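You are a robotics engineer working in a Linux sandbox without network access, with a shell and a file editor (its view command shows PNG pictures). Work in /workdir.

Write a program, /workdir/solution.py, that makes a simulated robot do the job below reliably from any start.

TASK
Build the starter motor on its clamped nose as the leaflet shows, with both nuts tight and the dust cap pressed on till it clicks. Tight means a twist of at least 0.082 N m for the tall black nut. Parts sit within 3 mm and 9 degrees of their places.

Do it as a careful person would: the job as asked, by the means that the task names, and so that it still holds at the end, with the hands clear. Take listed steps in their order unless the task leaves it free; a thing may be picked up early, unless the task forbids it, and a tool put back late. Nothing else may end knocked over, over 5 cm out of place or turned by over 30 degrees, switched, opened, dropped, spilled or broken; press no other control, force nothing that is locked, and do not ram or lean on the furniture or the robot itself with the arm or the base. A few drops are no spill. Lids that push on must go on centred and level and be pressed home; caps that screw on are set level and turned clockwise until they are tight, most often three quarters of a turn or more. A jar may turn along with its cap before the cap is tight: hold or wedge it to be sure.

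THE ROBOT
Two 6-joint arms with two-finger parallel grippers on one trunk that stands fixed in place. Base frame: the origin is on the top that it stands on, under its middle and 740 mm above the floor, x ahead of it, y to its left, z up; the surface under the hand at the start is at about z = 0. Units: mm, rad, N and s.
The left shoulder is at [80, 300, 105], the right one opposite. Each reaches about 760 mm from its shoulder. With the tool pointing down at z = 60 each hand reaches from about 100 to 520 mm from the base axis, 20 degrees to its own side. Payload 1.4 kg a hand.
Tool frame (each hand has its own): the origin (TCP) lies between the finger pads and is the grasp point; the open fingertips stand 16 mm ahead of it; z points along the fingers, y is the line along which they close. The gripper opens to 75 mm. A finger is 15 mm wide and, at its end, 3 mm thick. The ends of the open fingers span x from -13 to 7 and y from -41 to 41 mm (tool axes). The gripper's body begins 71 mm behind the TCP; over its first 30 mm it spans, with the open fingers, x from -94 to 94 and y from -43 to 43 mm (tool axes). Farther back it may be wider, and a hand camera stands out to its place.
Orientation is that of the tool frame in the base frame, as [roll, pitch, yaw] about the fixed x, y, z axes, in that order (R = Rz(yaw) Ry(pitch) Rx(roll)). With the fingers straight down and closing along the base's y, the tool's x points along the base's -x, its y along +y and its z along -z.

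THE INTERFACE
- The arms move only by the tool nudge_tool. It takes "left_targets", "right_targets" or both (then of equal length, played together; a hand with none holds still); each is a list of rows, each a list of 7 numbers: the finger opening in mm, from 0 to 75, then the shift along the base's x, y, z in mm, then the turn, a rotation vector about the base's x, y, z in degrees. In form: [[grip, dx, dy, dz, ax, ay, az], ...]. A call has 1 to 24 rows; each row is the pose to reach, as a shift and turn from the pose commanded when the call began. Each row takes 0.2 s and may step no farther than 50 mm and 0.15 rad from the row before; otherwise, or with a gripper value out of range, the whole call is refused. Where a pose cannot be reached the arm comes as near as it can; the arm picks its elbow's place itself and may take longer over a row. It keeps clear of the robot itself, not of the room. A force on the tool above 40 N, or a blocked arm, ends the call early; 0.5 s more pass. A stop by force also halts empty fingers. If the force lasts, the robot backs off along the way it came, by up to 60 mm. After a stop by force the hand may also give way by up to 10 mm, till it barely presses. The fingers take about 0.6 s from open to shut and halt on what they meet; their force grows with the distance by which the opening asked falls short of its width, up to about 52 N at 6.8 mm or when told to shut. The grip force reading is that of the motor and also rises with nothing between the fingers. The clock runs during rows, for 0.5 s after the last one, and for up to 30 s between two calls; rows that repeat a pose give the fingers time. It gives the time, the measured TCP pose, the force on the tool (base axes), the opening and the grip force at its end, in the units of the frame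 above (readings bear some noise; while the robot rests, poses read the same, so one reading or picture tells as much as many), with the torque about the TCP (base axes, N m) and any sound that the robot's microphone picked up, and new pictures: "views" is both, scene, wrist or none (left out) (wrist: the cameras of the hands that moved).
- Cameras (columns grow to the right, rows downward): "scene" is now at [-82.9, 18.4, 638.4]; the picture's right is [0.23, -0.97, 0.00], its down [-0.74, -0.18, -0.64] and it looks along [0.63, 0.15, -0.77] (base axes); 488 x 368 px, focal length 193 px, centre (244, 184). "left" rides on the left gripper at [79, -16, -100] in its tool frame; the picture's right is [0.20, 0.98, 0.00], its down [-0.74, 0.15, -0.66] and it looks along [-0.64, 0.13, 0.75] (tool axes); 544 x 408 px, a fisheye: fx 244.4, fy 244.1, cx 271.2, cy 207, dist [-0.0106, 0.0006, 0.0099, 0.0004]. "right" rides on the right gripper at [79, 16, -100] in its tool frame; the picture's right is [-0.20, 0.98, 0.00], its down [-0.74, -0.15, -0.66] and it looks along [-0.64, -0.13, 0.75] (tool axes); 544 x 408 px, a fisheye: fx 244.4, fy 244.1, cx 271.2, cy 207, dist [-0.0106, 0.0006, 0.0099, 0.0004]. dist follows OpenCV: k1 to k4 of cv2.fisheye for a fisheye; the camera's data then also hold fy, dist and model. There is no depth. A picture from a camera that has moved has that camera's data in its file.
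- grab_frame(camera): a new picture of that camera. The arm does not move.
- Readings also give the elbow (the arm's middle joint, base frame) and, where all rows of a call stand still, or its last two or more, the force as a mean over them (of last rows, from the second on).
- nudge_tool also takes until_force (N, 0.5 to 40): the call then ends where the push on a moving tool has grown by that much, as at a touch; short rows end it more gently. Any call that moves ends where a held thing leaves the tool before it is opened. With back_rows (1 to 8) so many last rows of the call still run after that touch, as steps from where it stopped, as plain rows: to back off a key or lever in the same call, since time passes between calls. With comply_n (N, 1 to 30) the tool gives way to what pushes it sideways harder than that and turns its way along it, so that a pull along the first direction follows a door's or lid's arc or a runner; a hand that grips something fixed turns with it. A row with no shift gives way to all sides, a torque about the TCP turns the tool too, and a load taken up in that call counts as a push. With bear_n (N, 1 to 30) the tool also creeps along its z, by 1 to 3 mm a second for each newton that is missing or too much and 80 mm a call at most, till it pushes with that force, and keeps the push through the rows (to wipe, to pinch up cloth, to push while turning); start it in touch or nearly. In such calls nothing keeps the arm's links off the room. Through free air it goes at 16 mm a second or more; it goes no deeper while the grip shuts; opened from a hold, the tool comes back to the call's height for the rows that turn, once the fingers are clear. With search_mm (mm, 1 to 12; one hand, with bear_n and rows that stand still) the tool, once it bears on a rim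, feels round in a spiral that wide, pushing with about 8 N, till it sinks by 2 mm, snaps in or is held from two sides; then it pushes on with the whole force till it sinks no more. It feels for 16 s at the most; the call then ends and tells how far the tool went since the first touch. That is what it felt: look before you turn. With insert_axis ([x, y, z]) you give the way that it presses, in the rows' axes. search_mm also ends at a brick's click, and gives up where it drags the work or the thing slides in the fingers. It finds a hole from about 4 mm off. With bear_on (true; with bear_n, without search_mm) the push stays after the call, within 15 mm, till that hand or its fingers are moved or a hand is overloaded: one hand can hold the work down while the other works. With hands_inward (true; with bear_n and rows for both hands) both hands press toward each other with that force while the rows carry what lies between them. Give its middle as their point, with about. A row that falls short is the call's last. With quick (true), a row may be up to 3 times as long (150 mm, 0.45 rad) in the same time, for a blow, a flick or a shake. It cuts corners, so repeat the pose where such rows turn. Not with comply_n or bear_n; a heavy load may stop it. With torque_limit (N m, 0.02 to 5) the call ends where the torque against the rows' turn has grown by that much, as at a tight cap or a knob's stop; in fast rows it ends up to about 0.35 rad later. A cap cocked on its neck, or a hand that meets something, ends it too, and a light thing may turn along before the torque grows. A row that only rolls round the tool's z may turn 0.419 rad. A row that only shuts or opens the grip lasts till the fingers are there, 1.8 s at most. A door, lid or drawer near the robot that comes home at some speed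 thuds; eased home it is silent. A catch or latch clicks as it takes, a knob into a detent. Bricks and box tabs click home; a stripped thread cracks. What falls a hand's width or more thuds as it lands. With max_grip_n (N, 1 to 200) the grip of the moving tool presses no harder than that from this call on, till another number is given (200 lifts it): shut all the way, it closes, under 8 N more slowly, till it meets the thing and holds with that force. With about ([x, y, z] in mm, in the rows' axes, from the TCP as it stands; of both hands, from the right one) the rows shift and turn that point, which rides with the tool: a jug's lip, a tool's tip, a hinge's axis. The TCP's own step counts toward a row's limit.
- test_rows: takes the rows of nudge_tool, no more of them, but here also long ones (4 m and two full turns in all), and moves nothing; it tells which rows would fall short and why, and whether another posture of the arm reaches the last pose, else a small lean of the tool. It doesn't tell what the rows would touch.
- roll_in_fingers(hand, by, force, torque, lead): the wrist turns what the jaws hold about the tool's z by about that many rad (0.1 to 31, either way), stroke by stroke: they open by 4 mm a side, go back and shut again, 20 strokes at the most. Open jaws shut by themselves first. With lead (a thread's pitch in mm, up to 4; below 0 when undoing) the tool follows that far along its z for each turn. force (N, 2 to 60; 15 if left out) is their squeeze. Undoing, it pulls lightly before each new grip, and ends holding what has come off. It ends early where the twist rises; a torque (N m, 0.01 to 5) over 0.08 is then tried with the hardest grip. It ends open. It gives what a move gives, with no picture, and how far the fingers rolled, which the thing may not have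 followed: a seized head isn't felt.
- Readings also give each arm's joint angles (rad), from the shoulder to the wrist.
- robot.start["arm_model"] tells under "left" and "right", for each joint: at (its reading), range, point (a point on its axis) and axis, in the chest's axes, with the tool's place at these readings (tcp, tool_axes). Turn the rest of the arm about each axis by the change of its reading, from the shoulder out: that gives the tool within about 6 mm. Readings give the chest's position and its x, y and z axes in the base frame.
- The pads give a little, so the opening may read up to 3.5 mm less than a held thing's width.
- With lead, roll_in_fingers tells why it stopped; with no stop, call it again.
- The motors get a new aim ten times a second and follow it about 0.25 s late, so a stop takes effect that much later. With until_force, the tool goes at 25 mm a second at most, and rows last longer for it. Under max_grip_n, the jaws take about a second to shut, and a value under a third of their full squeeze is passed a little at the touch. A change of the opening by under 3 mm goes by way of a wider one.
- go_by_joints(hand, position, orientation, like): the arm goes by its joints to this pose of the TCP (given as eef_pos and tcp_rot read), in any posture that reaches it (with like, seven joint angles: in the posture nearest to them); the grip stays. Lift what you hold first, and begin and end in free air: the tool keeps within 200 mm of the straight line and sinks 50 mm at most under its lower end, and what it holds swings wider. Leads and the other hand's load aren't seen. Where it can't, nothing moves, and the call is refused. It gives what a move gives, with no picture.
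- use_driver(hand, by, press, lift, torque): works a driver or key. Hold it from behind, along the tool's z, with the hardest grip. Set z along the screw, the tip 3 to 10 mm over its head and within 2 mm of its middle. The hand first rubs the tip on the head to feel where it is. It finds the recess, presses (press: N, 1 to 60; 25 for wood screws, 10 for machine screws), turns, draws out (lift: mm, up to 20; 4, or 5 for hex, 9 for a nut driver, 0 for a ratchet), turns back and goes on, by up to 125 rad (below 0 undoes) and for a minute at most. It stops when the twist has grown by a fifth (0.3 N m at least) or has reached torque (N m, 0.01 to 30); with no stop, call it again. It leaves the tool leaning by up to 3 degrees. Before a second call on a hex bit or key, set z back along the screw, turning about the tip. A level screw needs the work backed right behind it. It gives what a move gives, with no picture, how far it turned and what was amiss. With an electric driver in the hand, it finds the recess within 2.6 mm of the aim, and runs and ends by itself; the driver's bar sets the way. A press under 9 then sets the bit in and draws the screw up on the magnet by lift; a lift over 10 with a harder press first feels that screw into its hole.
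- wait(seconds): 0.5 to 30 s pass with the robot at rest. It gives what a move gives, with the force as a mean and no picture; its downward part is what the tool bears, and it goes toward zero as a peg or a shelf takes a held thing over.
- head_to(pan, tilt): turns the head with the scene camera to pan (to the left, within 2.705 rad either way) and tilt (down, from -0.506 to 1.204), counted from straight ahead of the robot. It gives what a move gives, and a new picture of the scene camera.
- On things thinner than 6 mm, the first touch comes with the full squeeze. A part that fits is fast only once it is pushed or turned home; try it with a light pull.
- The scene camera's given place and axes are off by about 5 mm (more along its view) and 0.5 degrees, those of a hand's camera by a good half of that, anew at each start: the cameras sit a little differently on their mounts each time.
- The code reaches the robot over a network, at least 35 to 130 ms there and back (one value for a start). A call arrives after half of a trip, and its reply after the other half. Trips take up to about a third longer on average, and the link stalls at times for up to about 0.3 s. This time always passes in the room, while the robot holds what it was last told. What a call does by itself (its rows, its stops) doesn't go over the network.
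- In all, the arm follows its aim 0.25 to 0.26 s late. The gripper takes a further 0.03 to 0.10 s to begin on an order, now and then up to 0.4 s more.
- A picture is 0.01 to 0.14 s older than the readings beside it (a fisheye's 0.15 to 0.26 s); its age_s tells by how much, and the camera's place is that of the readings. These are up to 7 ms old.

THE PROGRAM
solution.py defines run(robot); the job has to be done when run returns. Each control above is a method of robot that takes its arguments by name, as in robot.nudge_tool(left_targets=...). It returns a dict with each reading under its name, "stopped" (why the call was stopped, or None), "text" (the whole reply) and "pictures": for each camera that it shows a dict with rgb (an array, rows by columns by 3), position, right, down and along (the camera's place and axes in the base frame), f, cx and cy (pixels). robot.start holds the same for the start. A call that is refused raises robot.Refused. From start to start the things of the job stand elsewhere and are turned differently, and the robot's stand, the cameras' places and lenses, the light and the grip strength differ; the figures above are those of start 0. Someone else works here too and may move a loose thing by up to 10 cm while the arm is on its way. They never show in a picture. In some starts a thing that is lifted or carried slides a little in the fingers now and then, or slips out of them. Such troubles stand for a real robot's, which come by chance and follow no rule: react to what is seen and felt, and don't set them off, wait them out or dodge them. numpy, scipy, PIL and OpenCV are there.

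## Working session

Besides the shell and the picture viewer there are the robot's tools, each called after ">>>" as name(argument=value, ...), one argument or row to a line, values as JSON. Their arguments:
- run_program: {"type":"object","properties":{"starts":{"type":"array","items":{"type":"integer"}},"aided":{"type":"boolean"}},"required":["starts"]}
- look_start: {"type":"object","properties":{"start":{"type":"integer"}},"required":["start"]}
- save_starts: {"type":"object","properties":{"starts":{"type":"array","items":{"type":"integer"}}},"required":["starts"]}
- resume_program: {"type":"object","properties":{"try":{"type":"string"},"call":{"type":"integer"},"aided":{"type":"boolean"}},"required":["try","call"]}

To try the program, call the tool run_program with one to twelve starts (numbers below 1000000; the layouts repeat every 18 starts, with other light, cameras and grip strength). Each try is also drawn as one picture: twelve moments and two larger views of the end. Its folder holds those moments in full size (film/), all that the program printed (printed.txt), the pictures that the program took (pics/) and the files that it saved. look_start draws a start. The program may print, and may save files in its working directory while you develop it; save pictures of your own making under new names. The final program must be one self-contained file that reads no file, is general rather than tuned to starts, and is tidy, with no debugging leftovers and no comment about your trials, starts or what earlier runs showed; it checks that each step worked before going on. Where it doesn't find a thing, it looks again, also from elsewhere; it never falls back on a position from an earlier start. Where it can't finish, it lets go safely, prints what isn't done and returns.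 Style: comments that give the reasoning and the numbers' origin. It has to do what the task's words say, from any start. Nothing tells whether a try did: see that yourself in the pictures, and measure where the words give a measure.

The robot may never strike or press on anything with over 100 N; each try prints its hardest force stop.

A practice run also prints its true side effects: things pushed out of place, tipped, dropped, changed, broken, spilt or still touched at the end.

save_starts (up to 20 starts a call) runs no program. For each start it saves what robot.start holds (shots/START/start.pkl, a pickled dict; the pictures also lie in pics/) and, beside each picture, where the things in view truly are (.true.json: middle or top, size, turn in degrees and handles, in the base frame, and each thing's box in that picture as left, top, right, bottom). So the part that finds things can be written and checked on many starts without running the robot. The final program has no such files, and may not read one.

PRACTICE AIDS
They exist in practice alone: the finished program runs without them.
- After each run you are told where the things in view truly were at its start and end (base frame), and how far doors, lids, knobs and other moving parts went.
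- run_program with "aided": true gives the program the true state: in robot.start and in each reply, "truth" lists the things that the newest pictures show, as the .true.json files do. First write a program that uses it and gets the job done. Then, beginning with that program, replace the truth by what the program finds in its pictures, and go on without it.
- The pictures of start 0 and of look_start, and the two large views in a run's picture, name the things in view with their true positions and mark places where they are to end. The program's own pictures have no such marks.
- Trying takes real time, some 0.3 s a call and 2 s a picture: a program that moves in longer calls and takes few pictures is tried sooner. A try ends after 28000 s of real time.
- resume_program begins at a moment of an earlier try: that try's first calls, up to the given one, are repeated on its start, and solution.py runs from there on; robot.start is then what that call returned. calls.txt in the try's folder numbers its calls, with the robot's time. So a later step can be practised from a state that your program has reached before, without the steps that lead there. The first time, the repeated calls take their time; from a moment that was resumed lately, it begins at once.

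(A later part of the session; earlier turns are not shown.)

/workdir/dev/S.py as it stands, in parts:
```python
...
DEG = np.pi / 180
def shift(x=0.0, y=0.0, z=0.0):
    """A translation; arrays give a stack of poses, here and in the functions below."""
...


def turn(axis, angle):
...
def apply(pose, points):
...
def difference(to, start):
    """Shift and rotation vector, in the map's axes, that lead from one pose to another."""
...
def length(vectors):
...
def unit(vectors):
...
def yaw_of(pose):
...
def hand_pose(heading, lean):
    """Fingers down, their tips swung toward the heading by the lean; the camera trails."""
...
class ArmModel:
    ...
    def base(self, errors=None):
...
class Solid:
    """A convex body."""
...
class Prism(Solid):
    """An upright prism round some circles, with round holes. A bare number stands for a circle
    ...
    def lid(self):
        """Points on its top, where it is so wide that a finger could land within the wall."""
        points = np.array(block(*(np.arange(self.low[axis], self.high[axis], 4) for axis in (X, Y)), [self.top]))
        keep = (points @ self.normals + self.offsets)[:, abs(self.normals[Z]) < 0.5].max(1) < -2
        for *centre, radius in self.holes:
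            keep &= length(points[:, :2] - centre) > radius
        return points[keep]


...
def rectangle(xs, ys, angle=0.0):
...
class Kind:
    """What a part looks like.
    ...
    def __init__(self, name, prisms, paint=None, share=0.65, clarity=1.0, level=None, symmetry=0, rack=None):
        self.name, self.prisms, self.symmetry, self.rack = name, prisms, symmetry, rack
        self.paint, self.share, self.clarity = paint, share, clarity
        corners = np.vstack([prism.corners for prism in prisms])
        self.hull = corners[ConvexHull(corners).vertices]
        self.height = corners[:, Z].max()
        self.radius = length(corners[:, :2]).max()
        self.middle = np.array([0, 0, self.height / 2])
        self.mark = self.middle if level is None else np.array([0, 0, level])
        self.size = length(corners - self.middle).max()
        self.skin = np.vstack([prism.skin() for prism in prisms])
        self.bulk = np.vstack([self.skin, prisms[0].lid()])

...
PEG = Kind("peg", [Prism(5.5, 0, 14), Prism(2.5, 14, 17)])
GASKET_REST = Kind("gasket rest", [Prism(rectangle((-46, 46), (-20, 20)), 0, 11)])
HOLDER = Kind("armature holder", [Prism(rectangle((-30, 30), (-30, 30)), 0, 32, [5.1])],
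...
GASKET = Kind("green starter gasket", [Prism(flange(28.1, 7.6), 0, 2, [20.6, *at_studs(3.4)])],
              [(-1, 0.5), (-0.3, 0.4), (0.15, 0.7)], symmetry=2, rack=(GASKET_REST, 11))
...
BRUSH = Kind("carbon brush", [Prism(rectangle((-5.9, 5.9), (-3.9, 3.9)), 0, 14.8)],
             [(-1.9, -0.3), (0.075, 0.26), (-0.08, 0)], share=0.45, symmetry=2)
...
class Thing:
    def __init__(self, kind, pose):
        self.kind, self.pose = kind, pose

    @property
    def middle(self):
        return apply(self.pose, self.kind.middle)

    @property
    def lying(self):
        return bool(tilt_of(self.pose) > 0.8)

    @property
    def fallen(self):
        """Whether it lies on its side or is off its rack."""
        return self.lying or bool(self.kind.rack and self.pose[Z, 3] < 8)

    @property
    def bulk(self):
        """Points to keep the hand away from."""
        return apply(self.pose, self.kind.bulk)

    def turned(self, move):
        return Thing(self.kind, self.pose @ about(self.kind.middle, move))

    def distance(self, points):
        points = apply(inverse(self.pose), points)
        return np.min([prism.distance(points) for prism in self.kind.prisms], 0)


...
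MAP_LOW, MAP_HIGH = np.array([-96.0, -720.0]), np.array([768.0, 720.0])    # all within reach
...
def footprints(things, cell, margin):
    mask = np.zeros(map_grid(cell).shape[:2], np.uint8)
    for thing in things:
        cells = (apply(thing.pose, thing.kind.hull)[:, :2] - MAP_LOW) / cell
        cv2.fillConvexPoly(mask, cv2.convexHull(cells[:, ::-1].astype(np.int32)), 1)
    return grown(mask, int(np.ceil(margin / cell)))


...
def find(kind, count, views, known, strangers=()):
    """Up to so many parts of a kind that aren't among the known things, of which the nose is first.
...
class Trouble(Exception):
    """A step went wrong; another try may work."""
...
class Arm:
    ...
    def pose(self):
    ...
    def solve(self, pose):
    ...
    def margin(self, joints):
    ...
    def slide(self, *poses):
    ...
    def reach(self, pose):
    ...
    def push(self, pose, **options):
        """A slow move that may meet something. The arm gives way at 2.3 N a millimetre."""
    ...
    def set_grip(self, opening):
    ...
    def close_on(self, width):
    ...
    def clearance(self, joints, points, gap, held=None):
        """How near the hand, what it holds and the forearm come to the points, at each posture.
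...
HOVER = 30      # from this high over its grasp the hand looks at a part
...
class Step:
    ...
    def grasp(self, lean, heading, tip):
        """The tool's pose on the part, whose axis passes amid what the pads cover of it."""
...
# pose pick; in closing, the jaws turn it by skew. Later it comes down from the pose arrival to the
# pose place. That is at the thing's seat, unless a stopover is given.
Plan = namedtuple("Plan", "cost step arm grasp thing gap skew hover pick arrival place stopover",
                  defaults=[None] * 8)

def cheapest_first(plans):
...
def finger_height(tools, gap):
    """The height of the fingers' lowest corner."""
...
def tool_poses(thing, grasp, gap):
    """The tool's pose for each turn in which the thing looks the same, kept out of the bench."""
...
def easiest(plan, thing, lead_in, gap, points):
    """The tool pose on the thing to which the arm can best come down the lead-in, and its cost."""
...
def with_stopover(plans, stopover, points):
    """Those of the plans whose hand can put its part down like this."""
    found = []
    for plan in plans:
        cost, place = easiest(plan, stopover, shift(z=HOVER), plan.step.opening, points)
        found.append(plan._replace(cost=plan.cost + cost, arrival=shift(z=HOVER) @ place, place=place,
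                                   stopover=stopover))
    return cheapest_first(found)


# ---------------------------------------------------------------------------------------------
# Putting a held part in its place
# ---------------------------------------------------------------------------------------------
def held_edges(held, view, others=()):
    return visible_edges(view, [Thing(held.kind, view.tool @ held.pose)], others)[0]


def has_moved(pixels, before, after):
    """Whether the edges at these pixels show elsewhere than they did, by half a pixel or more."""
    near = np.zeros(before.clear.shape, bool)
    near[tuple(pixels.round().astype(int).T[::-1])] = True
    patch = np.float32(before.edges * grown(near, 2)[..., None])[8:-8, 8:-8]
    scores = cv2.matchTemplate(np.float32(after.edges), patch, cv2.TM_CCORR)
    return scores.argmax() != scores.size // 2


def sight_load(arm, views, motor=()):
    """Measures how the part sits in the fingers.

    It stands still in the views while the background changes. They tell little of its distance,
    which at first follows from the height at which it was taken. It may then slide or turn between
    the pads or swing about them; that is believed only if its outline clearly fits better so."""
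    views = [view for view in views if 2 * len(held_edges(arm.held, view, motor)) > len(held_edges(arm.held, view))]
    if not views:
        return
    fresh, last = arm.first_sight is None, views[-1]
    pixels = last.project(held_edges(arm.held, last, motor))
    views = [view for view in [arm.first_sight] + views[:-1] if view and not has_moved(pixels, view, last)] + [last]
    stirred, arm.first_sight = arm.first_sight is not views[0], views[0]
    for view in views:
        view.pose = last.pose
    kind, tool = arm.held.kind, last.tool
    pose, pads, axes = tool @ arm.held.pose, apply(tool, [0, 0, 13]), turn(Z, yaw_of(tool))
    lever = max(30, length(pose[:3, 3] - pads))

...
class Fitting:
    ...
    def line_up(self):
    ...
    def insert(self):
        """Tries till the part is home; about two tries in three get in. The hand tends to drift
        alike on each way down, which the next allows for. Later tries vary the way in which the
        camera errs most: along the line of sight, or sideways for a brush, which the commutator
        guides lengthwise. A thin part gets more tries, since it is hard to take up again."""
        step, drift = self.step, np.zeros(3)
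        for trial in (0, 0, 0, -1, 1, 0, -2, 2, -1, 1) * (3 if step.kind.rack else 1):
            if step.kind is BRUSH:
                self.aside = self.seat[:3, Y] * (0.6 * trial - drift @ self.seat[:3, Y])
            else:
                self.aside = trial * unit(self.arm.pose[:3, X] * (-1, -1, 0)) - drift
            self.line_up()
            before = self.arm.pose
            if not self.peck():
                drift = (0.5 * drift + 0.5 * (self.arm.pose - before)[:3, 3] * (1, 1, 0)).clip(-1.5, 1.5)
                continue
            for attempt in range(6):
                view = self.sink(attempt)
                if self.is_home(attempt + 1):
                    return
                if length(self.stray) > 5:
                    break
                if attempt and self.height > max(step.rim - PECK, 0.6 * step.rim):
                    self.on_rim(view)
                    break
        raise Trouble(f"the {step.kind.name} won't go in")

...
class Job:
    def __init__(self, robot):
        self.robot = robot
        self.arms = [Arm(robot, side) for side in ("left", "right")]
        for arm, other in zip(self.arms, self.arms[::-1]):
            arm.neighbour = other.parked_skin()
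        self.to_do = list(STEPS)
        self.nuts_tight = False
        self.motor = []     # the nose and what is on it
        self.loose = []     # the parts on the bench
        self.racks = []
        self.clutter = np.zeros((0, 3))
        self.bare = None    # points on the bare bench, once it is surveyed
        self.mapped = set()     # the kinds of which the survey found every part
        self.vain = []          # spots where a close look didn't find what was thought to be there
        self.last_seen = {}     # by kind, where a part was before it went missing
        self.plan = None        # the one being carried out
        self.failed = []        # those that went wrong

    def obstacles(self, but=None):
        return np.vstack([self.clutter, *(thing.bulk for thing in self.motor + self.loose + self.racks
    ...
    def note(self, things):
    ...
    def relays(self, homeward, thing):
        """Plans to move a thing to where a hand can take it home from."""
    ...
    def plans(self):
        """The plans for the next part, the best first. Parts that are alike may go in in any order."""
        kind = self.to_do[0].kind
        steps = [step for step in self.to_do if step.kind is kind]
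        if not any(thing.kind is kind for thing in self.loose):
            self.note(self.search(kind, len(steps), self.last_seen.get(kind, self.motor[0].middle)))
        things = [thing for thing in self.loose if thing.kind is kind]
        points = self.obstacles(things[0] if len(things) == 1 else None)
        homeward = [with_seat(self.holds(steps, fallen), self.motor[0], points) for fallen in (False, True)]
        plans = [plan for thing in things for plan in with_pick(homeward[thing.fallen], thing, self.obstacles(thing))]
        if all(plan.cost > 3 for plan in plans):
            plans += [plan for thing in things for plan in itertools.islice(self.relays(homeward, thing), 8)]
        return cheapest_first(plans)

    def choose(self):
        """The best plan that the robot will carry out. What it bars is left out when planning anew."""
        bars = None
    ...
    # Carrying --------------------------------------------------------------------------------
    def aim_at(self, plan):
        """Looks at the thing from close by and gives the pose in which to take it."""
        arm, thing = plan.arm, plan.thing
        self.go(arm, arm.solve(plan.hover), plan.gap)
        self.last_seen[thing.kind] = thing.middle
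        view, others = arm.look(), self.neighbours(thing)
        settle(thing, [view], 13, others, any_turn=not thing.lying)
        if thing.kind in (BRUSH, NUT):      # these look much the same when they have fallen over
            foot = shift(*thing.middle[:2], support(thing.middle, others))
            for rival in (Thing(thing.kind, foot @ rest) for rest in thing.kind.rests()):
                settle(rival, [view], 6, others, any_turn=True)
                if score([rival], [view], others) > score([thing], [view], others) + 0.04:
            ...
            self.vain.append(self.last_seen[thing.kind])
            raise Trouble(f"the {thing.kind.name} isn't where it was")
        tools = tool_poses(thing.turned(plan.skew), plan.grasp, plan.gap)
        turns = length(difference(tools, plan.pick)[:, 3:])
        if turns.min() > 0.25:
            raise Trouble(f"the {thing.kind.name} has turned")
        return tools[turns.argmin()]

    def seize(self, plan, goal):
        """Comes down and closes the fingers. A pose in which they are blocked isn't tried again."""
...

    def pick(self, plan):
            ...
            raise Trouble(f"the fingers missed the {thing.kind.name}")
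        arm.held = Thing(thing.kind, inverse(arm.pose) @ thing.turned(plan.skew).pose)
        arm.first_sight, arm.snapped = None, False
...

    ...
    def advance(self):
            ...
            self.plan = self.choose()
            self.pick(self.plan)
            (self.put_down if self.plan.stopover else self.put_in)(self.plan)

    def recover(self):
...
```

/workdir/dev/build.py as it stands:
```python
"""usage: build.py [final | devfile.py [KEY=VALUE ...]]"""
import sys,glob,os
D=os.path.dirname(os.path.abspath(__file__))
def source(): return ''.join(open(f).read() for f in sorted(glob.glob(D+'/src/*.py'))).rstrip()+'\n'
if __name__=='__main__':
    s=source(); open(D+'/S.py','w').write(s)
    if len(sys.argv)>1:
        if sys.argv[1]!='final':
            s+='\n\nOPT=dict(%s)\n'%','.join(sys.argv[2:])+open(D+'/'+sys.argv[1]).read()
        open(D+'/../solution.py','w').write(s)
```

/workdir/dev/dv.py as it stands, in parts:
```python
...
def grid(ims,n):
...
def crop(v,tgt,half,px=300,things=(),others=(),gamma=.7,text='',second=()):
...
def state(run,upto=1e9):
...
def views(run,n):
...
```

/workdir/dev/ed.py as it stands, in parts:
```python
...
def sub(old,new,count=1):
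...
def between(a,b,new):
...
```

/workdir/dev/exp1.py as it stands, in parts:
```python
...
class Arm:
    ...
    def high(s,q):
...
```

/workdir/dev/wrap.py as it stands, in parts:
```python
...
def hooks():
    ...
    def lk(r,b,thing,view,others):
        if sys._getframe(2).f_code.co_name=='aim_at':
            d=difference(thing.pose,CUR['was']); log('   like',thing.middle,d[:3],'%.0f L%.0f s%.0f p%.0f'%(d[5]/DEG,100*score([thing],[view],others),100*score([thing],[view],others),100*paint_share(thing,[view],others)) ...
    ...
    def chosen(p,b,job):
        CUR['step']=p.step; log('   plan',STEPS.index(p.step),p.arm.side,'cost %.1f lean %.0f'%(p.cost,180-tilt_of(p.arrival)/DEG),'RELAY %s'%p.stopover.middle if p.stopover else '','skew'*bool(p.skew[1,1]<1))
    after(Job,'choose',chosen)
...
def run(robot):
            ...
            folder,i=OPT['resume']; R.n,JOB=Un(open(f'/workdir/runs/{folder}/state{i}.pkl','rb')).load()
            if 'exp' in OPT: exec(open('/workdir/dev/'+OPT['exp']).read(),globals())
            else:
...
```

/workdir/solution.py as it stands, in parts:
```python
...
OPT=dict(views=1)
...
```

```bash
cd /workdir/dev; python l.py 041_start174 110 172 | cut -c1-150; cat m.py; ls ../runs/041_start174 | head -40
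```

```text
110 g m.3/46
110 SEAT ok s38
[110 139] STEP 1 green starter gasket cpu 68
112 plan 1 left cost .9 lean 25
119 like [275.3 356.7 12] [-.6 -.0 .0] 0 L55 s55 p98
124 load [-.4 -.4 -.4] [-.0 -.1 -.5] s68
126 l 32 d [68.4 -217.2 117.6] 173 g46.1 Fz2 stopped in row 9 (left hand): the held thing left the tool; the commanded pose is now the measured one he
126 PRINT Trying again: stopped in row 9 (left hand): the held thing left the tool
[126 160] STEP 1 green starter gasket cpu 71
148 find green starter gasket 7 [307 366 1]
148 PRINT Trying again: no hand can bring the green starter gasket to its place
[148 186] STEP 1 green starter gasket cpu 76
170 find green starter gasket 7 [307 366 1]
170 PRINT Trying again: no hand can bring the green starter gasket to its place
[170 218] STEP 1 green starter gasket cpu 81
"""m.py run n1 n2 ... : montage of dbg crops (or a-b range)"""
import sys,cv2,glob,os,numpy as np
d=glob.glob(f'/workdir/runs/{sys.argv[1]}*')[0]; fs=sorted(glob.glob(d+'/dbg/*.png')); sel=[]
for a in sys.argv[2:]:
    lo,hi=(a.split('-')*2)[:2] if '-' not in a else a.split('-'); sel+=[f for f in fs if int(lo)<=int(os.path.basename(f)[:4])<=int(hi)]
ims=[cv2.imread(f) for f in sel][:12]; n=min(4,len(ims)); ims+=[0*ims[0]]*(-len(ims)%n)
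cv2.imwrite('/workdir/tmp/a.png',np.vstack([np.hstack(ims[i:i+n]) for i in range(0,len(ims),n)]))
calls.txt
dbg
film
film.png
log.txt
pics
printed.txt
solution.py
state0.pkl
state110.pkl
state126.pkl
state148.pkl
state170.pkl
state192.pkl
state214.pkl
state236.pkl
state258.pkl
state280.pkl
state302.pkl
state324.pkl
state346.pkl
state84.pkl
views148.pkl
views170.pkl
views192.pkl
views214.pkl
views236.pkl
views258.pkl
views280.pkl
views302.pkl
views324.pkl
views346.pkl
views368.pkl
views84.pkl
```

```bash
cd /workdir/dev; python l.py 041_start178 140 345 | cut -c1-130 | awk 'NR<75'
```

```text
145 like [482 189.4 53.5] [.4 1.2 .0] 0 L40 s40 p62
150 load [1.5 .4 -.1] [-.1 .1 -.0] s43
152 l 24 d [-129 -164.3 44.3] 76 g27.9 Fz2 stopped in row 7 (left hand): the held thing left the tool; the commanded pose is now t
152 PRINT Trying again: stopped in row 7 (left hand): the held thing left the tool
[152 196] STEP 2 starter armature cpu 70
174 find starter armature 7 [453 190 19]L
179 plan 2 left cost 1.9 lean 20 RELAY [189.5 105 18.7]
183 like [456.4 192.8 18.7] [2.9 1.7 .0] -1 L20 s20 p69
188 load [-4.3 .3 -7.8] [.0 7.3 .0] s25
[196 257] STEP 2 starter armature cpu 83
200 plan 2 right cost .5 lean 50
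205 like [180 107.1 18.7] [-9.5 2 .0] -0 L28 s28 p37
210 load [2 -.5 -4.8] [.0 -1.6 -.0] s30
214 line_up m2.3/49 [-7.3 .6 33.3] rot[1 -1.2 .0]
216 line_up m1.4/49 [-2.7 1.2 29.2]
218 line_up m.8/46 [-1.6 1 25.9]
220 line_up m.2/48 [.0 .2 28.2]
222 peck m.7/49 [3.3 -1.7 25.7]
225 line_up m1.4/49 [-.6 .6 35.4]
227 line_up m1/48 [-2.2 1.6 31.6]
229 line_up m.7/46 [-3 1.8 26.4]
231 line_up m.4/48 [-1.5 .8 28.5]
233 peck m1/45 [3.5 -1.2 25.3] rot[-1.3 .4 .0]
236 line_up m1.1/50 [-1.1 .9 35.9]
238 line_up m1.4/46 [-2.2 1.3 32.7]
240 line_up m.8/49 [-3.4 1.7 30.5]
242 line_up m.3/49 [-2.6 1.3 29.4]
244 peck m.9/45 [1.1 -.5 26]
247 line_up m1.6/48 [-2.6 1.9 34.5]
249 line_up m1/48 [-3.2 1.5 32.3]
251 line_up m.6/47 [-4.1 1.3 29.1]
253 line_up m.1/47 [-4.1 1.1 29]
255 peck m.9/46 [.2 -1.1 26.1]
258 line_up m1.5/48 [-1.1 .3 35.9]
260 line_up m.8/47 [-1.5 .8 31.8]
262 line_up m.4/49 [-1.9 1.2 30.3]
264 line_up m.4/46 [-.8 1.4 27.7]
266 peck m.6/48 [2.9 -.5 25.2]
269 line_up m2.4/48 [-1.8 2.6 35.1]
271 line_up m.6/47 [-2 1.1 29.4]
273 peck m.9/47 [1.4 -.7 26]
276 line_up m1.3/50 [-3.9 .9 36]
278 line_up m.9/47 [-3.9 1.1 31.5]
280 line_up m.3/48 [-5 1.5 29.3]
282 line_up m.2/49 [-4.9 1.4 29.1]
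284 peck m1.1/46 [.2 -1.4 26.1]
287 line_up m1.9/47 [.1 -1.1 35.5]
289 line_up m.8/48 [.2 1.9 31.8]
291 line_up m.2/47 [.0 2.1 29.8]
293 line_up m.8/47 [-.1 2.2 28.7]
295 peck m1/46 [3.4 -.0 24.3]
298 line_up m1.2/50 [-3 1.7 34.3]
300 line_up m.6/48 [-3.6 1.6 29.2]
302 line_up m.1/49 [-3.7 1.7 29.2]
304 line_up m.1/47 [-3.8 1.7 29.1]
306 peck m.9/47 [1.9 -1.4 26.1] rot[-1.5 .7 -.0]
309 line_up m2/49 [-1.1 -.6 36.1]
311 line_up m1.1/45 [-.8 .6 32.1]
313 line_up m.3/47 [-1.3 1.4 29.8]
315 peck m.4/46 [3.2 -.4 24.5]
315 PRINT Trying again: the starter armature won't go in
[323 379] STEP 2 starter armature cpu 95
325 plan 2 right cost .4 lean 25
329 like [157.4 -1 53.5] [-1.6 -4 .0] 0 L44 s44 p62
336 load [2.9 -.7 .3] [.0 -.4 .0] s42
339 line_up m2.5/53 [-4.7 .2 36]
341 line_up m.1/52 [-.8 .5 27.4]
343 line_up m.6/52 [.3 -.1 28.7]
345 peck m.2/50 [-.3 .2 21.5]
```

```bash
cd /workdir/dev; export OMP_NUM_THREADS=1; rm -f ../tmp/a.png; python - <<'EOF'
from dv import *
V=views('041_start174',148); J=state('041_start174',126)
t=find(GASKET,1,V,J.motor+J.racks+J.loose)[0]
print(t.middle,yaw_of(t.pose)/DEG,[ (r.kind.name,r.middle) for r in J.racks[:2]])
V.sort(key=lambda v:length(v.eye-t.middle))
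cv2.imwrite('/workdir/tmp/a.png',grid([crop(v,t.middle,80,400,[t]) for v in V[:6]],3))
EOF
```

```text
[307.1 366.0   1.0] 88.0474852701729 [('armature holder', array([375.1, 286.8,  16.0])), ('gasket rest', array([275.9, 356.7,   5.5]))]
```

View /workdir/tmp/a.png

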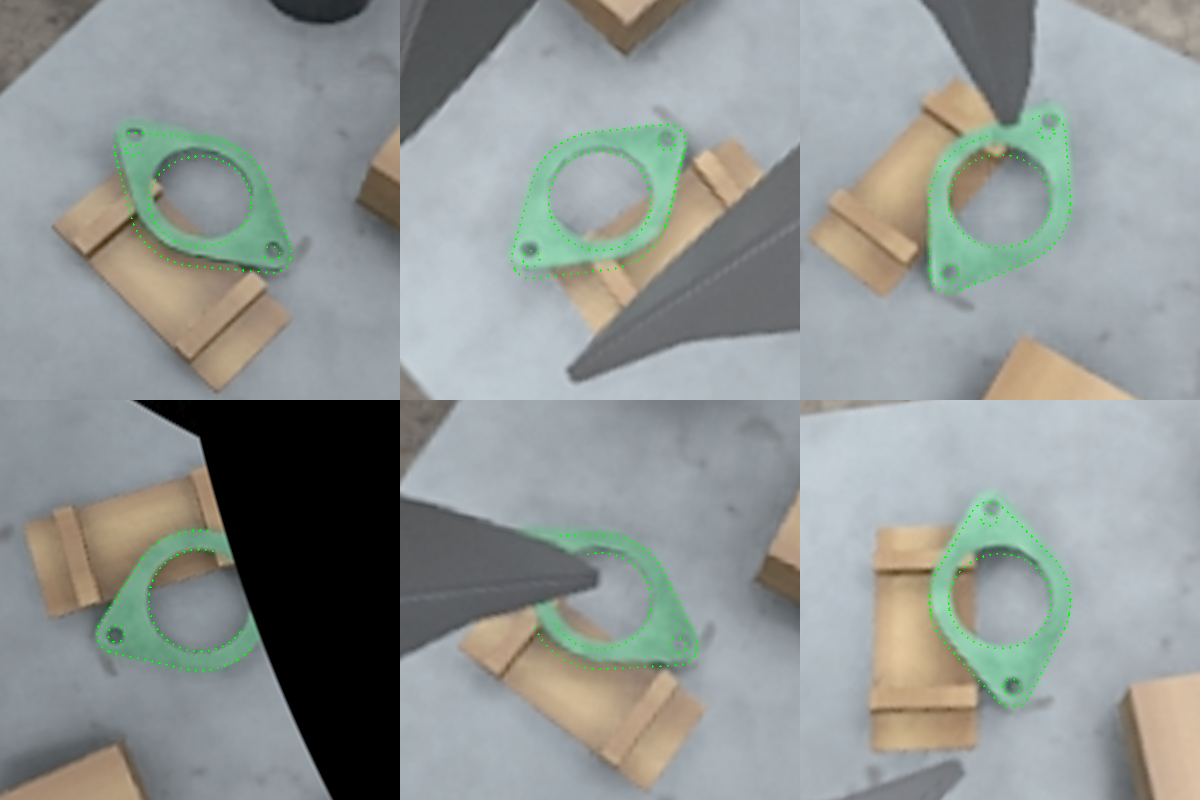

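```bash
cd /workdir/dev; export OMP_NUM_THREADS=1; cat t9.py; python t9.py 039 041 | tail -20; rm -f ../tmp/a.png; python - <<'EOF'
from dv import *
K=Kind('r',[Prism(rectangle((-46,46),(-20,20)),0,3),*(Prism(rectangle(xs,(-20,20)),3,11) for xs in ((24,32),(-32,-24)))])
V=views('041_start174',148); J=state('041_start174',126)
t=Thing(K,J.racks[1].pose); V.sort(key=lambda v:length(v.eye-t.middle))
ims=[crop(v,t.middle,60,400,[t]) for v in (V[0],V[2],V[5])]
V=views('041_start174',84); p=[r for r in J.racks if r.kind is PEG]; m=np.mean([r.middle for r in p],0); V.sort(key=lambda v:length(v.eye-m))
ims+=[crop(v,m,80,400,p) for v in V[:3]]
cv2.imwrite('/workdir/tmp/a.png',grid(ims,3))
EOF
```

```text
"""first pecks per kind: misses listed"""
import glob,re,sys,collections
P=collections.defaultdict(list); N=collections.Counter()
for d in sorted(sum((glob.glob('/workdir/runs/'+a+'*') for a in sys.argv[1:]),[])):
    cur=None; seq=[]
    def flush():
        if cur and seq:
            N[cur]+=1
            if len(seq)>1: P[cur].append(d.split('start')[1]+'/%s:'%lean+''.join(seq[:5])+('+%d'%(len(seq)-5) if len(seq)>5 else ''))
    last=''
    for l in open(d+'/log.txt'):
        m=re.search(r'STEP \d+ (.*) cpu',l)
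        if m: flush(); cur=m[1]; seq=[]
        m=re.search(r' lean (\d+)',l)
        if m: lean=m[1]
        m=re.search(r' (peck|line_up|sink) \S+ (\[.*?\])',l)
        if m:
            if m[1]=='peck':
                if last=='peck': seq.pop()
                seq.append(re.sub(r'(?<!\d)0\.','.',re.sub(r' +',' ',m[2]).replace('[ ','[')))
            last=m[1]
    flush()
for k in N: print(k,N[k]-len(P[k]),'/',N[k],*(P[k] if 'brush'not in k or 'plate' in k else ''))
large black bearing 18 / 18
green starter gasket 13 / 17 127/40:[-.4 -.4 94.1][1.0 -.2 94.0][-2.0 .1 90.6] 135/25:[.7 .5 94.3][-1.1 -.1 88.8] 140/18:[.5 -.3 95.0][-1.5 -.0 90.1] 166/25:[.5 .2 94.2][.3 .5 94.2][-1.0 -.6 88.3]
starter armature 17 / 18 178/50:[3.3 -1.7 25.7][3.5 -1.2 25.3][1.1 -.5 26.0][.2 -1.1 26.1][2.9 -.5 25.2]+5
black magnet can 17 / 17
brown brush plate 11 / 17 132/25:[1.0 -.5 41.8][-.9 .3 37.8] 135/25:[.4 -.8 42.3][-1.5 .6 38.4][-1.6 -.5 36.8] 139/25:[-1.1 -.2 37.4][-1.3 .4 36.7] 164/40:[1.0 .3 42.2][-1.4 -.2 38.0] 172/25:[1.2 .5 42.3][1.0 -.9 41.9][-.7 .1 35.8] 177/25:[-1.1 -.5 39.0][.5 .1 41.8][.6 -.7 41.9][-1.5 .2 38.0]
carbon brush 60 / 69
red thrust washer 10 / 17 127/25:[3.6 -.1 19.5][-1.8 -.4 15.5] 131/25:[1.7 .3 18.1][-.5 -1.1 15.1] 134/25:[3.5 1.6 18.9][2.1 -1.1 20.1][-.9 -.3 14.7] 135/25:[2.8 -.1 20.3][-1.7 .6 16.0] 166/18:[2.1 -.6 18.1][-.0 -.7 20.2][-1.5 1.0 15.3] 169/18:[1.8 -.2 18.0][-1.1 .7 15.5] 178/18:[.7 .3 20.2][-.8 -.2 14.1]
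alloy end cover 13 / 17 129/25:[1.1 -.2 20.1][-.8 -.3 15.8] 135/25:[.4 -.4 20.2][.3 -.1 20.3][-1.7 -.5 20.8][.7 1.8 20.1][-1.6 .4 14.3] 140/25:[.8 -1.6 19.5][-.2 1.1 15.9] 178/25:[-.1 -1.2 20.3][.4 -.1 20.3][.6 -.5 20.5][-1.3 -.3 15.1]
small blue bearing 14 / 17 127/25:[2.6 .6 12.4][-2.4 -.1 9.1] 132/25:[3.2 .4 11.9][-2.5 .5 8.3] 172/32:[3.0 -.2 11.7][3.1 .7 12.0][-2.7 -.1 7.0]
steel stud washer 22 / 34 127/25:[.7 .5 13.3][-.0 -.3 11.9] 131/25:[-.8 .2 13.7][.1 -.2 11.0] 131/25:[-1.0 -.3 13.2][-.4 -.6 14.0][-.5 -.7 11.0] 135/25:[1.1 .0 16.0][-2.0 -.4 11.6] 139/32:[.7 .5 14.1][2.1 .0 15.0][.1 -1.5 15.6][3.0 2.7 16.2][1.4 -.4 15.9]+4 140/32:[.2 .2 13.9][-.4 -.3 11.6] 140/32:[.6 .8 14.1][4.3 -.9 15.4][-1.7 -.2 11.4] 164/18:[-1.0 .4 13.6][-.4 .1 11.4] 169/25:[-.6 -.3 13.8][.0 -.4 11.1] 172/18:[-1.0 -.7 13.9][-.1 .4 11.7] 175/25:[-.7 -.2 14.4][-.6 -.6 12.3] 178/18:[.0 -1.0 13.9][-.7 .6 12.0]
tall black nut 20 / 32 127/25:[.9 -.2 7.8][-1.3 .3 4.7] 127/25:[1.3 .7 7.2][.0 -.6 7.9][-1.8 -.6 4.7] 132/25:[1.2 .7 7.3][.2 -.5 8.0][-1.9 -.7 4.2] 132/32:[1.8 .9 7.2][1.3 -1.0 7.8][-2.2 -1.5 3.7] 162/25:[1.3 .4 7.4][-1.3 .1 3.6] 164/32:[-.0 .1 6.0][-1.1 -.7 3.0] 169/32:[.5 -.1 7.4][.4 -.6 7.9][.8 .5 7.9][-2.3 .8 3.6] 173/25:[.5 -.5 7.6][-1.6 -.0 5.7] 173/40:[3.5 .4 7.5][-2.0 .6 2.9] 177/25:[1.5 -.3 7.4][-2.3 -.2 1.0] 177/25:[.7 -.8 7.3][-.3 -.4 8.0][.1 .6 8.0][-.3 -.3 7.9][.7 -.5 8.0]+2 178/25:[1.7 .6 7.2][-1.7 .3 3.6]
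orange dust cap 16 / 16
```

View /workdir/tmp/a.png

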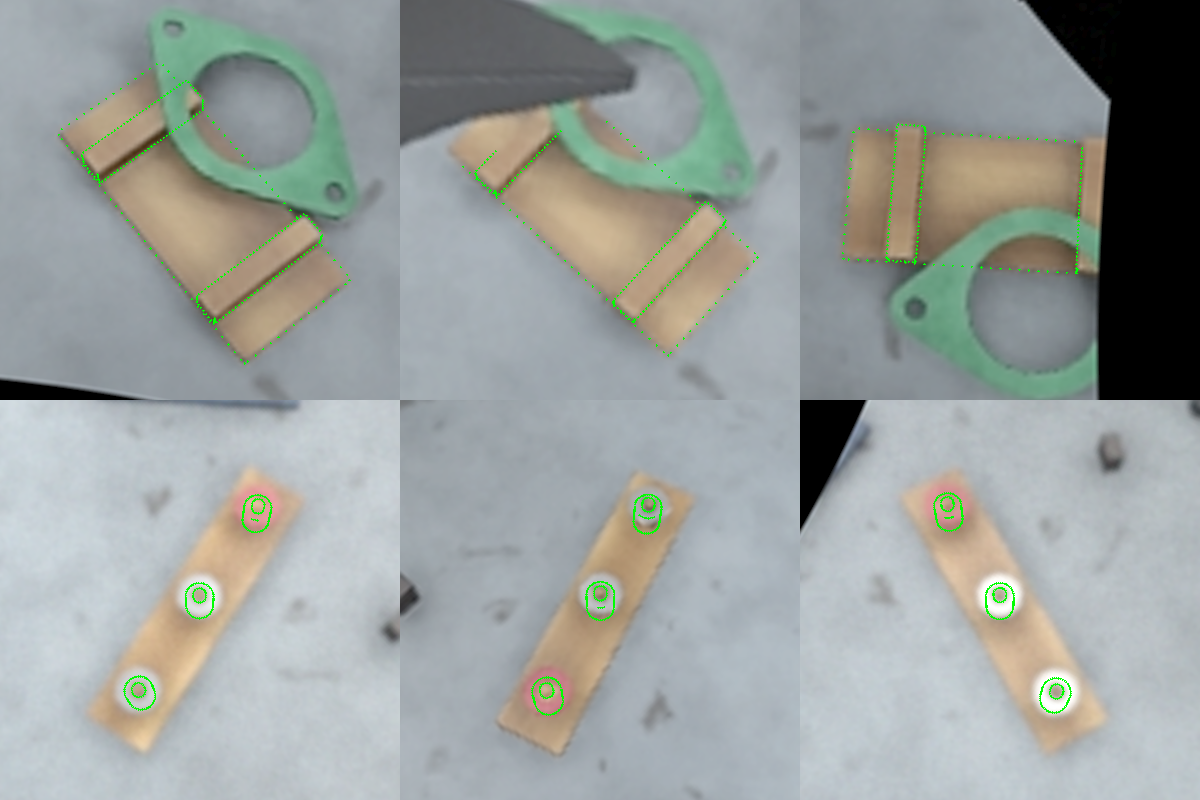

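```bash
cd /workdir/dev; cat > e1.py <<'EOF'
from ed import *
sub('''GASKET_REST = Kind("gasket rest", [Prism(rectangle((-46, 46), (-20, 20)), 0, 11)])''',
'''GASKET_REST = Kind("gasket rest", [Prism(rectangle((-46, 46), (-20, 20)), 0, 3),
                                   *(Prism(rectangle(bar, (-20, 20)), 3, 11) for bar in ((24, 32), (-32, -24)))])''')
sub("self.bulk = np.vstack([self.skin, prisms[0].lid()])","self.bulk = np.vstack([self.skin, *(prism.lid() for prism in prisms if prism.bottom < 4)])")
sub('''# pose place. That is at the thing's seat, unless a stopover is given.
Plan = namedtuple("Plan", "cost step arm grasp thing gap skew hover pick arrival place stopover",
                  defaults=[None] * 8)''','''# pose place. That is at the thing's seat, unless a stopover is given. In a sweep the hand doesn't
# take the thing, but pushes it along the bench from the one pose to the other.
Plan = namedtuple("Plan", "cost step arm grasp thing gap skew hover pick arrival place stopover sweep",
                  defaults=[None] * 9)''')
sub('''                                   stopover=stopover))
    return cheapest_first(found)
''','''                                   stopover=stopover))
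    return cheapest_first(found)


def ways_out(thing, points, bare):
    """Level shifts, the shortest first, that bring a thing onto the bare bench with room for the
    fingers all round it. On the way it touches nothing but what it lies on or against already."""
    shadow = Solid([(*corner[:2], z) for corner in thing.corners for z in (-50, 400)])
    points = points[length((points - thing.middle)[:, :2]) < thing.kind.size + 100]
    apart = points[shadow.distance(points) > 2]
    for distance in (30, 50, 70):
        ways = distance * turn(Z, np.arange(16) * np.pi / 8)[:, :3, X]
        rooms = np.array([shadow.distance(points - way).min(initial=100) for way in ways])
        for way in ways[np.argsort(-rooms)[:np.sum(rooms > 15)]]:
            if length((bare - thing.middle - way)[:, :2]).min() < 30 and all(
                    (shadow.distance(apart - share * way) > 0).all() for share in np.linspace(0.1, 0.9, 7)):
                yield way


def sweeps(thing, step, arms, points, bare):
    """Plans to push a thing out into the open with the shut fingers, from behind it or from within
    its bore. If they can't reach the bench there, they may yet pass over a rack's base."""
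    bottom = thing.corners[:, Z].min()
    bore = max([0] + [radius for *_, radius in thing.kind.prisms[0].holes])
    lift, gap = shift(z=HOVER), 1
    for way in ways_out(thing, points, bare) if bottom < 13 else ():        # not off a peg or the motor
        ahead = bore - 10 if bore > 10 else ((thing.corners - thing.middle) @ unit(way)).min() - 10
        spot = Thing(PEG, shift(*(thing.middle + ahead * unit(way))[:2]))   # round, so any heading will do
        stopover = Thing(thing.kind, shift(*way[:2], -bottom) @ thing.pose)
        for tip, lean, arm in itertools.product((0, 7), (10, 25), arms):
            plan = Plan(0, step, arm, shift(z=tip) @ hand_pose(0, lean * DEG) @ shift(-6, 0, -16))
            cost, pick = easiest(plan, spot, lift, gap, np.vstack([points, thing.bulk]))
            tools = shift(*np.linspace(0, way, 8).T) @ pick
            joints = arm.solve(np.array([*tools, lift @ tools[-1]]))
            if cost < np.inf and arm.margin(joints).min() > 0 and arm.clearance(joints, points, gap).min() > 0:
                yield plan._replace(cost=cost + 0.1 * tip, thing=thing, gap=gap, hover=lift @ pick, pick=pick,
                                    arrival=lift @ tools[-1], place=tools[-1], stopover=stopover, sweep=True)
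''')
sub('''    @property
    def bulk(self):''','''    @property
    def corners(self):
        return apply(self.pose, self.kind.hull)

    @property
    def bulk(self):''')
sub("(apply(thing.pose, thing.kind.hull)[:, :2] - MAP_LOW)","(thing.corners[:, :2] - MAP_LOW)")
sub('''            plans += [plan for thing in things for plan in itertools.islice(self.relays(homeward, thing), 8)]
''','''            plans += [plan for thing in things for plan in itertools.islice(self.relays(homeward, thing), 8)]
        if not plans or self.misses > 2:
            plans = [plan for thing in things for plan in itertools.islice(
                sweeps(thing, steps[0], self.arms, self.obstacles(thing), self.bare), 8)] or plans
''')
sub('''        self.failed = []        # those that went wrong
''','''        self.failed = []        # those that went wrong
        self.misses = 0         # how many times running the fingers have missed a part
''')
sub('''    def aim_at(self, plan):
        """Looks at the thing from close by and gives the pose in which to take it."""''','''    def examine(self, plan):
        """Looks at the thing from close by; it may have been moved since it was last seen."""''')
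sub('''            raise Trouble(f"the {thing.kind.name} isn't where it was")
        tools = tool_poses(thing.turned(plan.skew), plan.grasp, plan.gap)
        turns = length(difference(tools, plan.pick)[:, 3:])
        if turns.min() > 0.25:
            raise Trouble(f"the {thing.kind.name} has turned")
        return tools[turns.argmin()]
''','''            raise Trouble(f"the {thing.kind.name} isn't where it was")
''')
between('''    def seize(self, plan, goal):''','''        arm.held = Thing(thing.kind, inverse''','''    def descend(self, plan, goal):
        """Brings the fingers down to the thing. A pose in which they are blocked isn't tried again."""
        arm = plan.arm
        with suppress(Trouble):
            arm.slide(shift(z=10) @ goal)
            if (arm.pose - goal)[Z, 3] < 17:
                arm.reach(goal)
        if (arm.pose - goal)[Z, 3] > 4:
            arm.barred.append(plan.pick)
            self.retreat(plan, goal)
        if finger_height(goal, plan.gap) < 1:       # for so thin a part they must touch the bench
            arm.push(shift(z=-3) @ goal)
            if plan.step.kind.rack and not plan.sweep:      # and for the thinnest bear on it, so that both do
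                arm.push(shift(z=(arm.pose - goal)[Z, 3] - 5) @ goal)

    def retreat(self, plan, goal):
        self.misses += 1
        plan.arm.set_grip(plan.gap)
        plan.arm.slide(shift(z=(goal - plan.arm.pose)[Z, 3] + HOVER + 5) @ plan.arm.pose)
        raise Trouble(f"the fingers missed the {plan.thing.kind.name}")

    def sweep(self, plan):
        arm, thing, before = plan.arm, plan.thing, plan.thing.middle
        self.examine(plan)
        aside = shift(*(thing.middle - before)[:2])
        self.misses = 0
        self.descend(plan, aside @ plan.pick)
        arm.push(shift(z=-3 - finger_height(plan.place, plan.gap)) @ aside @ plan.place)
        thing.pose = aside @ plan.stopover.pose
        arm.slide(shift(z=HOVER) @ arm.pose)

    def pick(self, plan):
        arm, thing = plan.arm, plan.thing
        self.examine(plan)
        tools = tool_poses(thing.turned(plan.skew), plan.grasp, plan.gap)
        turns = length(difference(tools, plan.pick)[:, 3:])
        if turns.min() > 0.25:
            raise Trouble(f"the {thing.kind.name} has turned")
        goal = tools[turns.argmin()]
        self.descend(plan, goal)
        arm.close_on(np.ptp(BRUSH.hull @ plan.grasp[:3, Y]) if thing.kind is BRUSH else plan.step.width)
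        if not arm.gripping:
            self.retreat(plan, goal)
        self.misses = 0
''')
sub('''            self.pick(self.plan)
            (self.put_down if self.plan.stopover else self.put_in)(self.plan)
''','''            if self.plan.sweep:
                self.sweep(self.plan)
            else:
                self.pick(self.plan)
                (self.put_down if self.plan.stopover else self.put_in)(self.plan)
''')
between('''        """Tries till the part is home; about''','''            self.line_up()
            before''','''        """Tries till the part is home; about two tries in three get in. The hand tends to drift
        alike on each way down, which most tries allow for. Later ones vary the way in which the
        camera errs most: along the line of sight, or sideways for a brush, which the commutator
        guides lengthwise. A thin part gets more tries, since it is hard to take up again."""
        step, drift = self.step, np.zeros(3)
        trials = [(0, 1), (0, 1), (0, 1), (-1, 1), (1, 1), (0, 0), (-1, 0), (1, 0), (-2, 1), (2, 0), (-2, 0), (2, 1)]
        for trial, share in trials * (3 if step.kind.rack else 1):
            if step.kind is BRUSH:
                self.aside = self.seat[:3, Y] * (0.6 * trial - share * drift @ self.seat[:3, Y])
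            else:
                self.aside = trial * unit(self.arm.pose[:3, X] * (-1, -1, 0)) - share * drift
''')
sub("f_code.co_name=='aim_at'","f_code.co_name=='examine'")
sub("'skew'*bool(p.skew[1,1]<1))","'SWEEP %s'%p.pick[:3,3] if p.sweep else 'skew'*bool(p.skew[1,1]<1))")
sub("            if 'exp' in OPT:","            JOB.__dict__.setdefault('misses',0)\n            if 'exp' in OPT:")
EOF
python e1.py; python build.py wrap.py views=1 stop=2 "resume=('041_start174',126)"; export OMP_NUM_THREADS=1; python - <<'EOF'
from dv import *
import time
J=state('040_start146',411); J.misses=0
J2=state('041_start174',126); J2.misses=0; J2.note(find(GASKET,1,views('041_start174',148),J2.motor+J2.racks+J2.loose))
for J in (J,J2):
  J.permitted=lambda p:True
  t=time.time(); P=J.plans(); print(len(P),time.time()-t)
  for p in P[:5]: print('%.1f'%p.cost,p.arm.side,p.thing.middle,p.pick[:3,3],p.place[:3,3],'%.0f'%(yaw_of(p.pick)/DEG),p.gap,p.sweep)
EOF
```

```text
8 3.5497474670410156
1.2 left [427.4 303.5   4.5] [426.9 304.6  24.0] [448.1 325.8  24.0] 165 1 True
1.2 left [427.4 303.5   4.5] [426.9 304.6  24.0] [462.2 339.9  24.0] 165 1 True
1.3 left [427.4 303.5   4.5] [427.5 305.4  17.0] [448.7 326.6  17.0] 120 1 True
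1.3 left [427.4 303.5   4.5] [427.5 305.4  17.0] [462.8 340.7  17.0] 120 1 True
1.7 left [427.4 303.5   4.5] [428.1 301.1  23.8] [463.5 336.4  23.8] 90 1 True
11 1.8812892436981201
3.4 left [307.1 366.0   1.0] [307.0 364.7  17.1] [345.1 133.2  97.1] -92 68.2 None
3.7 left [307.1 366.0   1.0] [307.0 363.7  17.0] [345.1 134.3  97.0] -92 68.2 None
3.9 left [307.1 366.0   1.0] [307.0 364.7  17.1] [260.4  34.1  17.1] -92 68.2 None
3.9 left [307.1 366.0   1.0] [307.0 364.7  17.1] [242.4  88.1  17.1] -92 68.2 None
4.0 left [307.1 366.0   1.0] [307.0 362.3  16.7] [345.1 135.6  96.7] -92 68.2 None
```

```bash
cd /workdir/dev; cat > e1.py <<'EOF'
from ed import *
sub("self.high[axis], 4) for axis","self.high[axis], 3) for axis")
sub('''                yield plan._replace(cost=cost + 0.1 * tip, thing=thing, gap=gap, hover=lift @ pick, pick=pick,
                                    arrival=lift @ tools[-1], place=tools[-1], stopover=stopover, sweep=True)''',
'''                yield plan._replace(cost=cost + 0.1 * tip + 0.01 * length(way), thing=thing, gap=gap, sweep=True,
                                    hover=lift @ pick, pick=pick, arrival=lift @ tools[-1], place=tools[-1],
                                    stopover=stopover)''')
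EOF
python e1.py; python build.py wrap.py views=1 stop=2 "resume=('041_start174',126)"
```

```text
(no output)
```

>>> resume_program(
  try="041_start174",
  call=126,
)

```text
start 174: the program crashed; ended at 160 s after 0 calls; force stops 0; side effects: none; picture: runs/042_start174/film.png
truly, at the start (base frame, mm): large black bearing middle [190.0, 186.0, 5.0], turned 159.0 degrees; green starter gasket middle [279.0, 355.0, 12.0], turned -98.0 degrees; starter armature middle [261.0, 215.0, 54.0], turned 158.0 degrees; black magnet can middle [435.0, 392.0, 25.0], turned 75.0 degrees; brown brush plate middle [167.0, 280.0, 5.0], turned 102.0 degrees; carbon brush middle [398.0, -153.0, 8.0], turned 174.0 degrees; carbon brush middle [497.0, 13.0, 8.0], turned -23.0 degrees; carbon brush middle [436.0, -26.0, 8.0], turned -136.0 degrees; carbon brush middle [460.0, -110.0, 8.0], turned 143.0 degrees; red thrust washer middle [376.0, 17.0, 15.0], turned -118.0 degrees; alloy end cover middle [470.0, 136.0, 14.0], turned -34.0 degrees; small blue bearing middle [309.0, -214.0, 5.0], turned 54.0 degrees; steel stud washer middle [355.0, -22.0, 15.0], turned -118.0 degrees; steel stud washer middle [335.0, -61.0, 15.0], turned -118.0 degrees; tall black nut middle [249.0, 145.0, 6.0], turned 133.0 degrees; tall black nut middle [481.0, -48.0, 6.0], turned -32.0 degrees
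truly, at the end (base frame, mm): large black bearing middle [348.0, 130.0, 53.0], turned 165.0 degrees; green starter gasket middle [311.0, 364.0, 8.0], turned -92.0 degrees; starter armature middle [261.0, 215.0, 54.0], turned 158.0 degrees; black magnet can middle [435.0, 392.0, 25.0], turned 75.0 degrees; brown brush plate middle [167.0, 280.0, 5.0], turned 102.0 degrees; carbon brush middle [398.0, -153.0, 8.0], turned 174.0 degrees; carbon brush middle [497.0, 13.0, 8.0], turned -23.0 degrees; carbon brush middle [436.0, -26.0, 8.0], turned -136.0 degrees; carbon brush middle [460.0, -110.0, 8.0], turned 143.0 degrees; red thrust washer middle [376.0, 17.0, 15.0], turned -118.0 degrees; alloy end cover middle [470.0, 136.0, 14.0], turned -34.0 degrees; small blue bearing middle [309.0, -214.0, 5.0], turned 54.0 degrees; steel stud washer middle [355.0, -22.0, 15.0], turned -118.0 degrees; tall black nut middle [249.0, 145.0, 6.0], turned 133.0 degrees; tall black nut middle [481.0, -48.0, 6.0], turned -32.0 degrees; orange dust cap middle [175.0, -89.0, 7.0], turned -12.0 degrees
Traceback (most recent call last):
  File "solution.py", line 2302, in run
    R=Proxy(robot); LOGF=open('log.txt','w'); os.makedirs('dbg',exist_ok=True); hooks()
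                                                                                ~~~~~^^
  File "solution.py", line 2246, in hooks
    G0=Arm.glide; dropped=set(); rng=np.random.default_rng(int(R.start['pictures']['left']['rgb'].sum()))
                                                               ~~~~~~~~~~~~~~~~~~~^^^^^^^^
KeyError: 'left'
```

```bash
cd /workdir/dev; python l.py 042 | cut -c1-140; python build.py wrap.py views=1 stop=5 "resume=('040_start146',411)"
```

```text
(no output)
```

>>> resume_program(
  try="040_start146",
  call=411,
)

```text
start 146: the program crashed; ended at 526 s after 0 calls; force stops 1, the hardest at 52 N; side effects: sm block is still touched; picture: runs/043_start146/film.png
truly, at the start (base frame, mm): large black bearing middle [449.0, 161.0, 5.0], turned 49.0 degrees; green starter gasket middle [257.0, 391.0, 12.0], turned -106.0 degrees; starter armature middle [275.0, 264.0, 54.0], turned -108.0 degrees; black magnet can middle [167.0, 180.0, 25.0], turned 177.0 degrees; brown brush plate middle [471.0, 285.0, 5.0], turned 95.0 degrees; carbon brush middle [345.0, -117.0, 8.0], turned -34.0 degrees; carbon brush middle [322.0, 290.0, 8.0], turned -176.0 degrees; carbon brush middle [352.0, 26.0, 8.0], turned 58.0 degrees; alloy end cover middle [240.0, 78.0, 14.0], turned -83.0 degrees; small blue bearing middle [489.0, 45.0, 5.0], turned 124.0 degrees; steel stud washer middle [278.0, -53.0, 15.0], turned -113.0 degrees; tall black nut middle [389.0, -188.0, 6.0], turned -75.0 degrees; tall black nut middle [307.0, -226.0, 6.0], turned 122.0 degrees; orange dust cap middle [469.0, -112.0, 7.0], turned 109.0 degrees; armature holder middle [378.0, 285.0, 16.0], turned -90.0 degrees; five-pole core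 middle [435.0, -326.0, 6.0], turned -76.0 degrees
truly, at the end (base frame, mm): large black bearing middle [348.0, 130.0, 53.0], turned 44.0 degrees; green starter gasket middle [348.0, 130.0, 51.0], turned 90.0 degrees; starter armature middle [347.0, 130.0, 86.0], turned 179.0 degrees; black magnet can middle [348.0, 130.0, 77.0], turned 167.0 degrees; brown brush plate middle [438.0, 283.0, 5.0], turned 93.0 degrees; carbon brush middle [345.0, -117.0, 8.0], turned -34.0 degrees; carbon brush middle [322.0, 290.0, 8.0], turned -176.0 degrees; carbon brush middle [352.0, 26.0, 8.0], turned 58.0 degrees; alloy end cover middle [240.0, 78.0, 14.0], turned -83.0 degrees; small blue bearing middle [489.0, 45.0, 5.0], turned 124.0 degrees; tall black nut middle [389.0, -188.0, 6.0], turned -75.0 degrees; tall black nut middle [307.0, -226.0, 6.0], turned 122.0 degrees; orange dust cap middle [469.0, -112.0, 7.0], turned 109.0 degrees; armature holder middle [378.0, 285.0, 16.0], turned -90.0 degrees; gasket rest middle [257.0, 391.0, 6.0], turned -106.0 degrees; starter leaflet middle [625.0, 140.0, 133.0], turned -91.0 degrees
Traceback (most recent call last):
  File "solution.py", line 2302, in run
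    R=Proxy(robot); LOGF=open('log.txt','w'); os.makedirs('dbg',exist_ok=True); hooks()
                                                                                ~~~~~^^
  File "solution.py", line 2246, in hooks
    G0=Arm.glide; dropped=set(); rng=np.random.default_rng(int(R.start['pictures']['left']['rgb'].sum()))
                                                               ~~~~~~~~~~~~~~~~~~~^^^^^^^^
KeyError: 'left'
```

```bash
cd /workdir/dev; python l.py 043 | cut -c1-140
```

```text
(no output)
```

```bash
cd /workdir/dev; sed -i "s/int(R.start\['pictures'\]\['left'\]\['rgb'\].sum())/int(abs(sum(R.start['left_wrist_force'])*1000+sum(R.start['left_eef_pos'])*10))/" wrap.py; python build.py wrap.py views=1 stop=2 "resume=('041_start174',126)"
```

```text
(no output)
```

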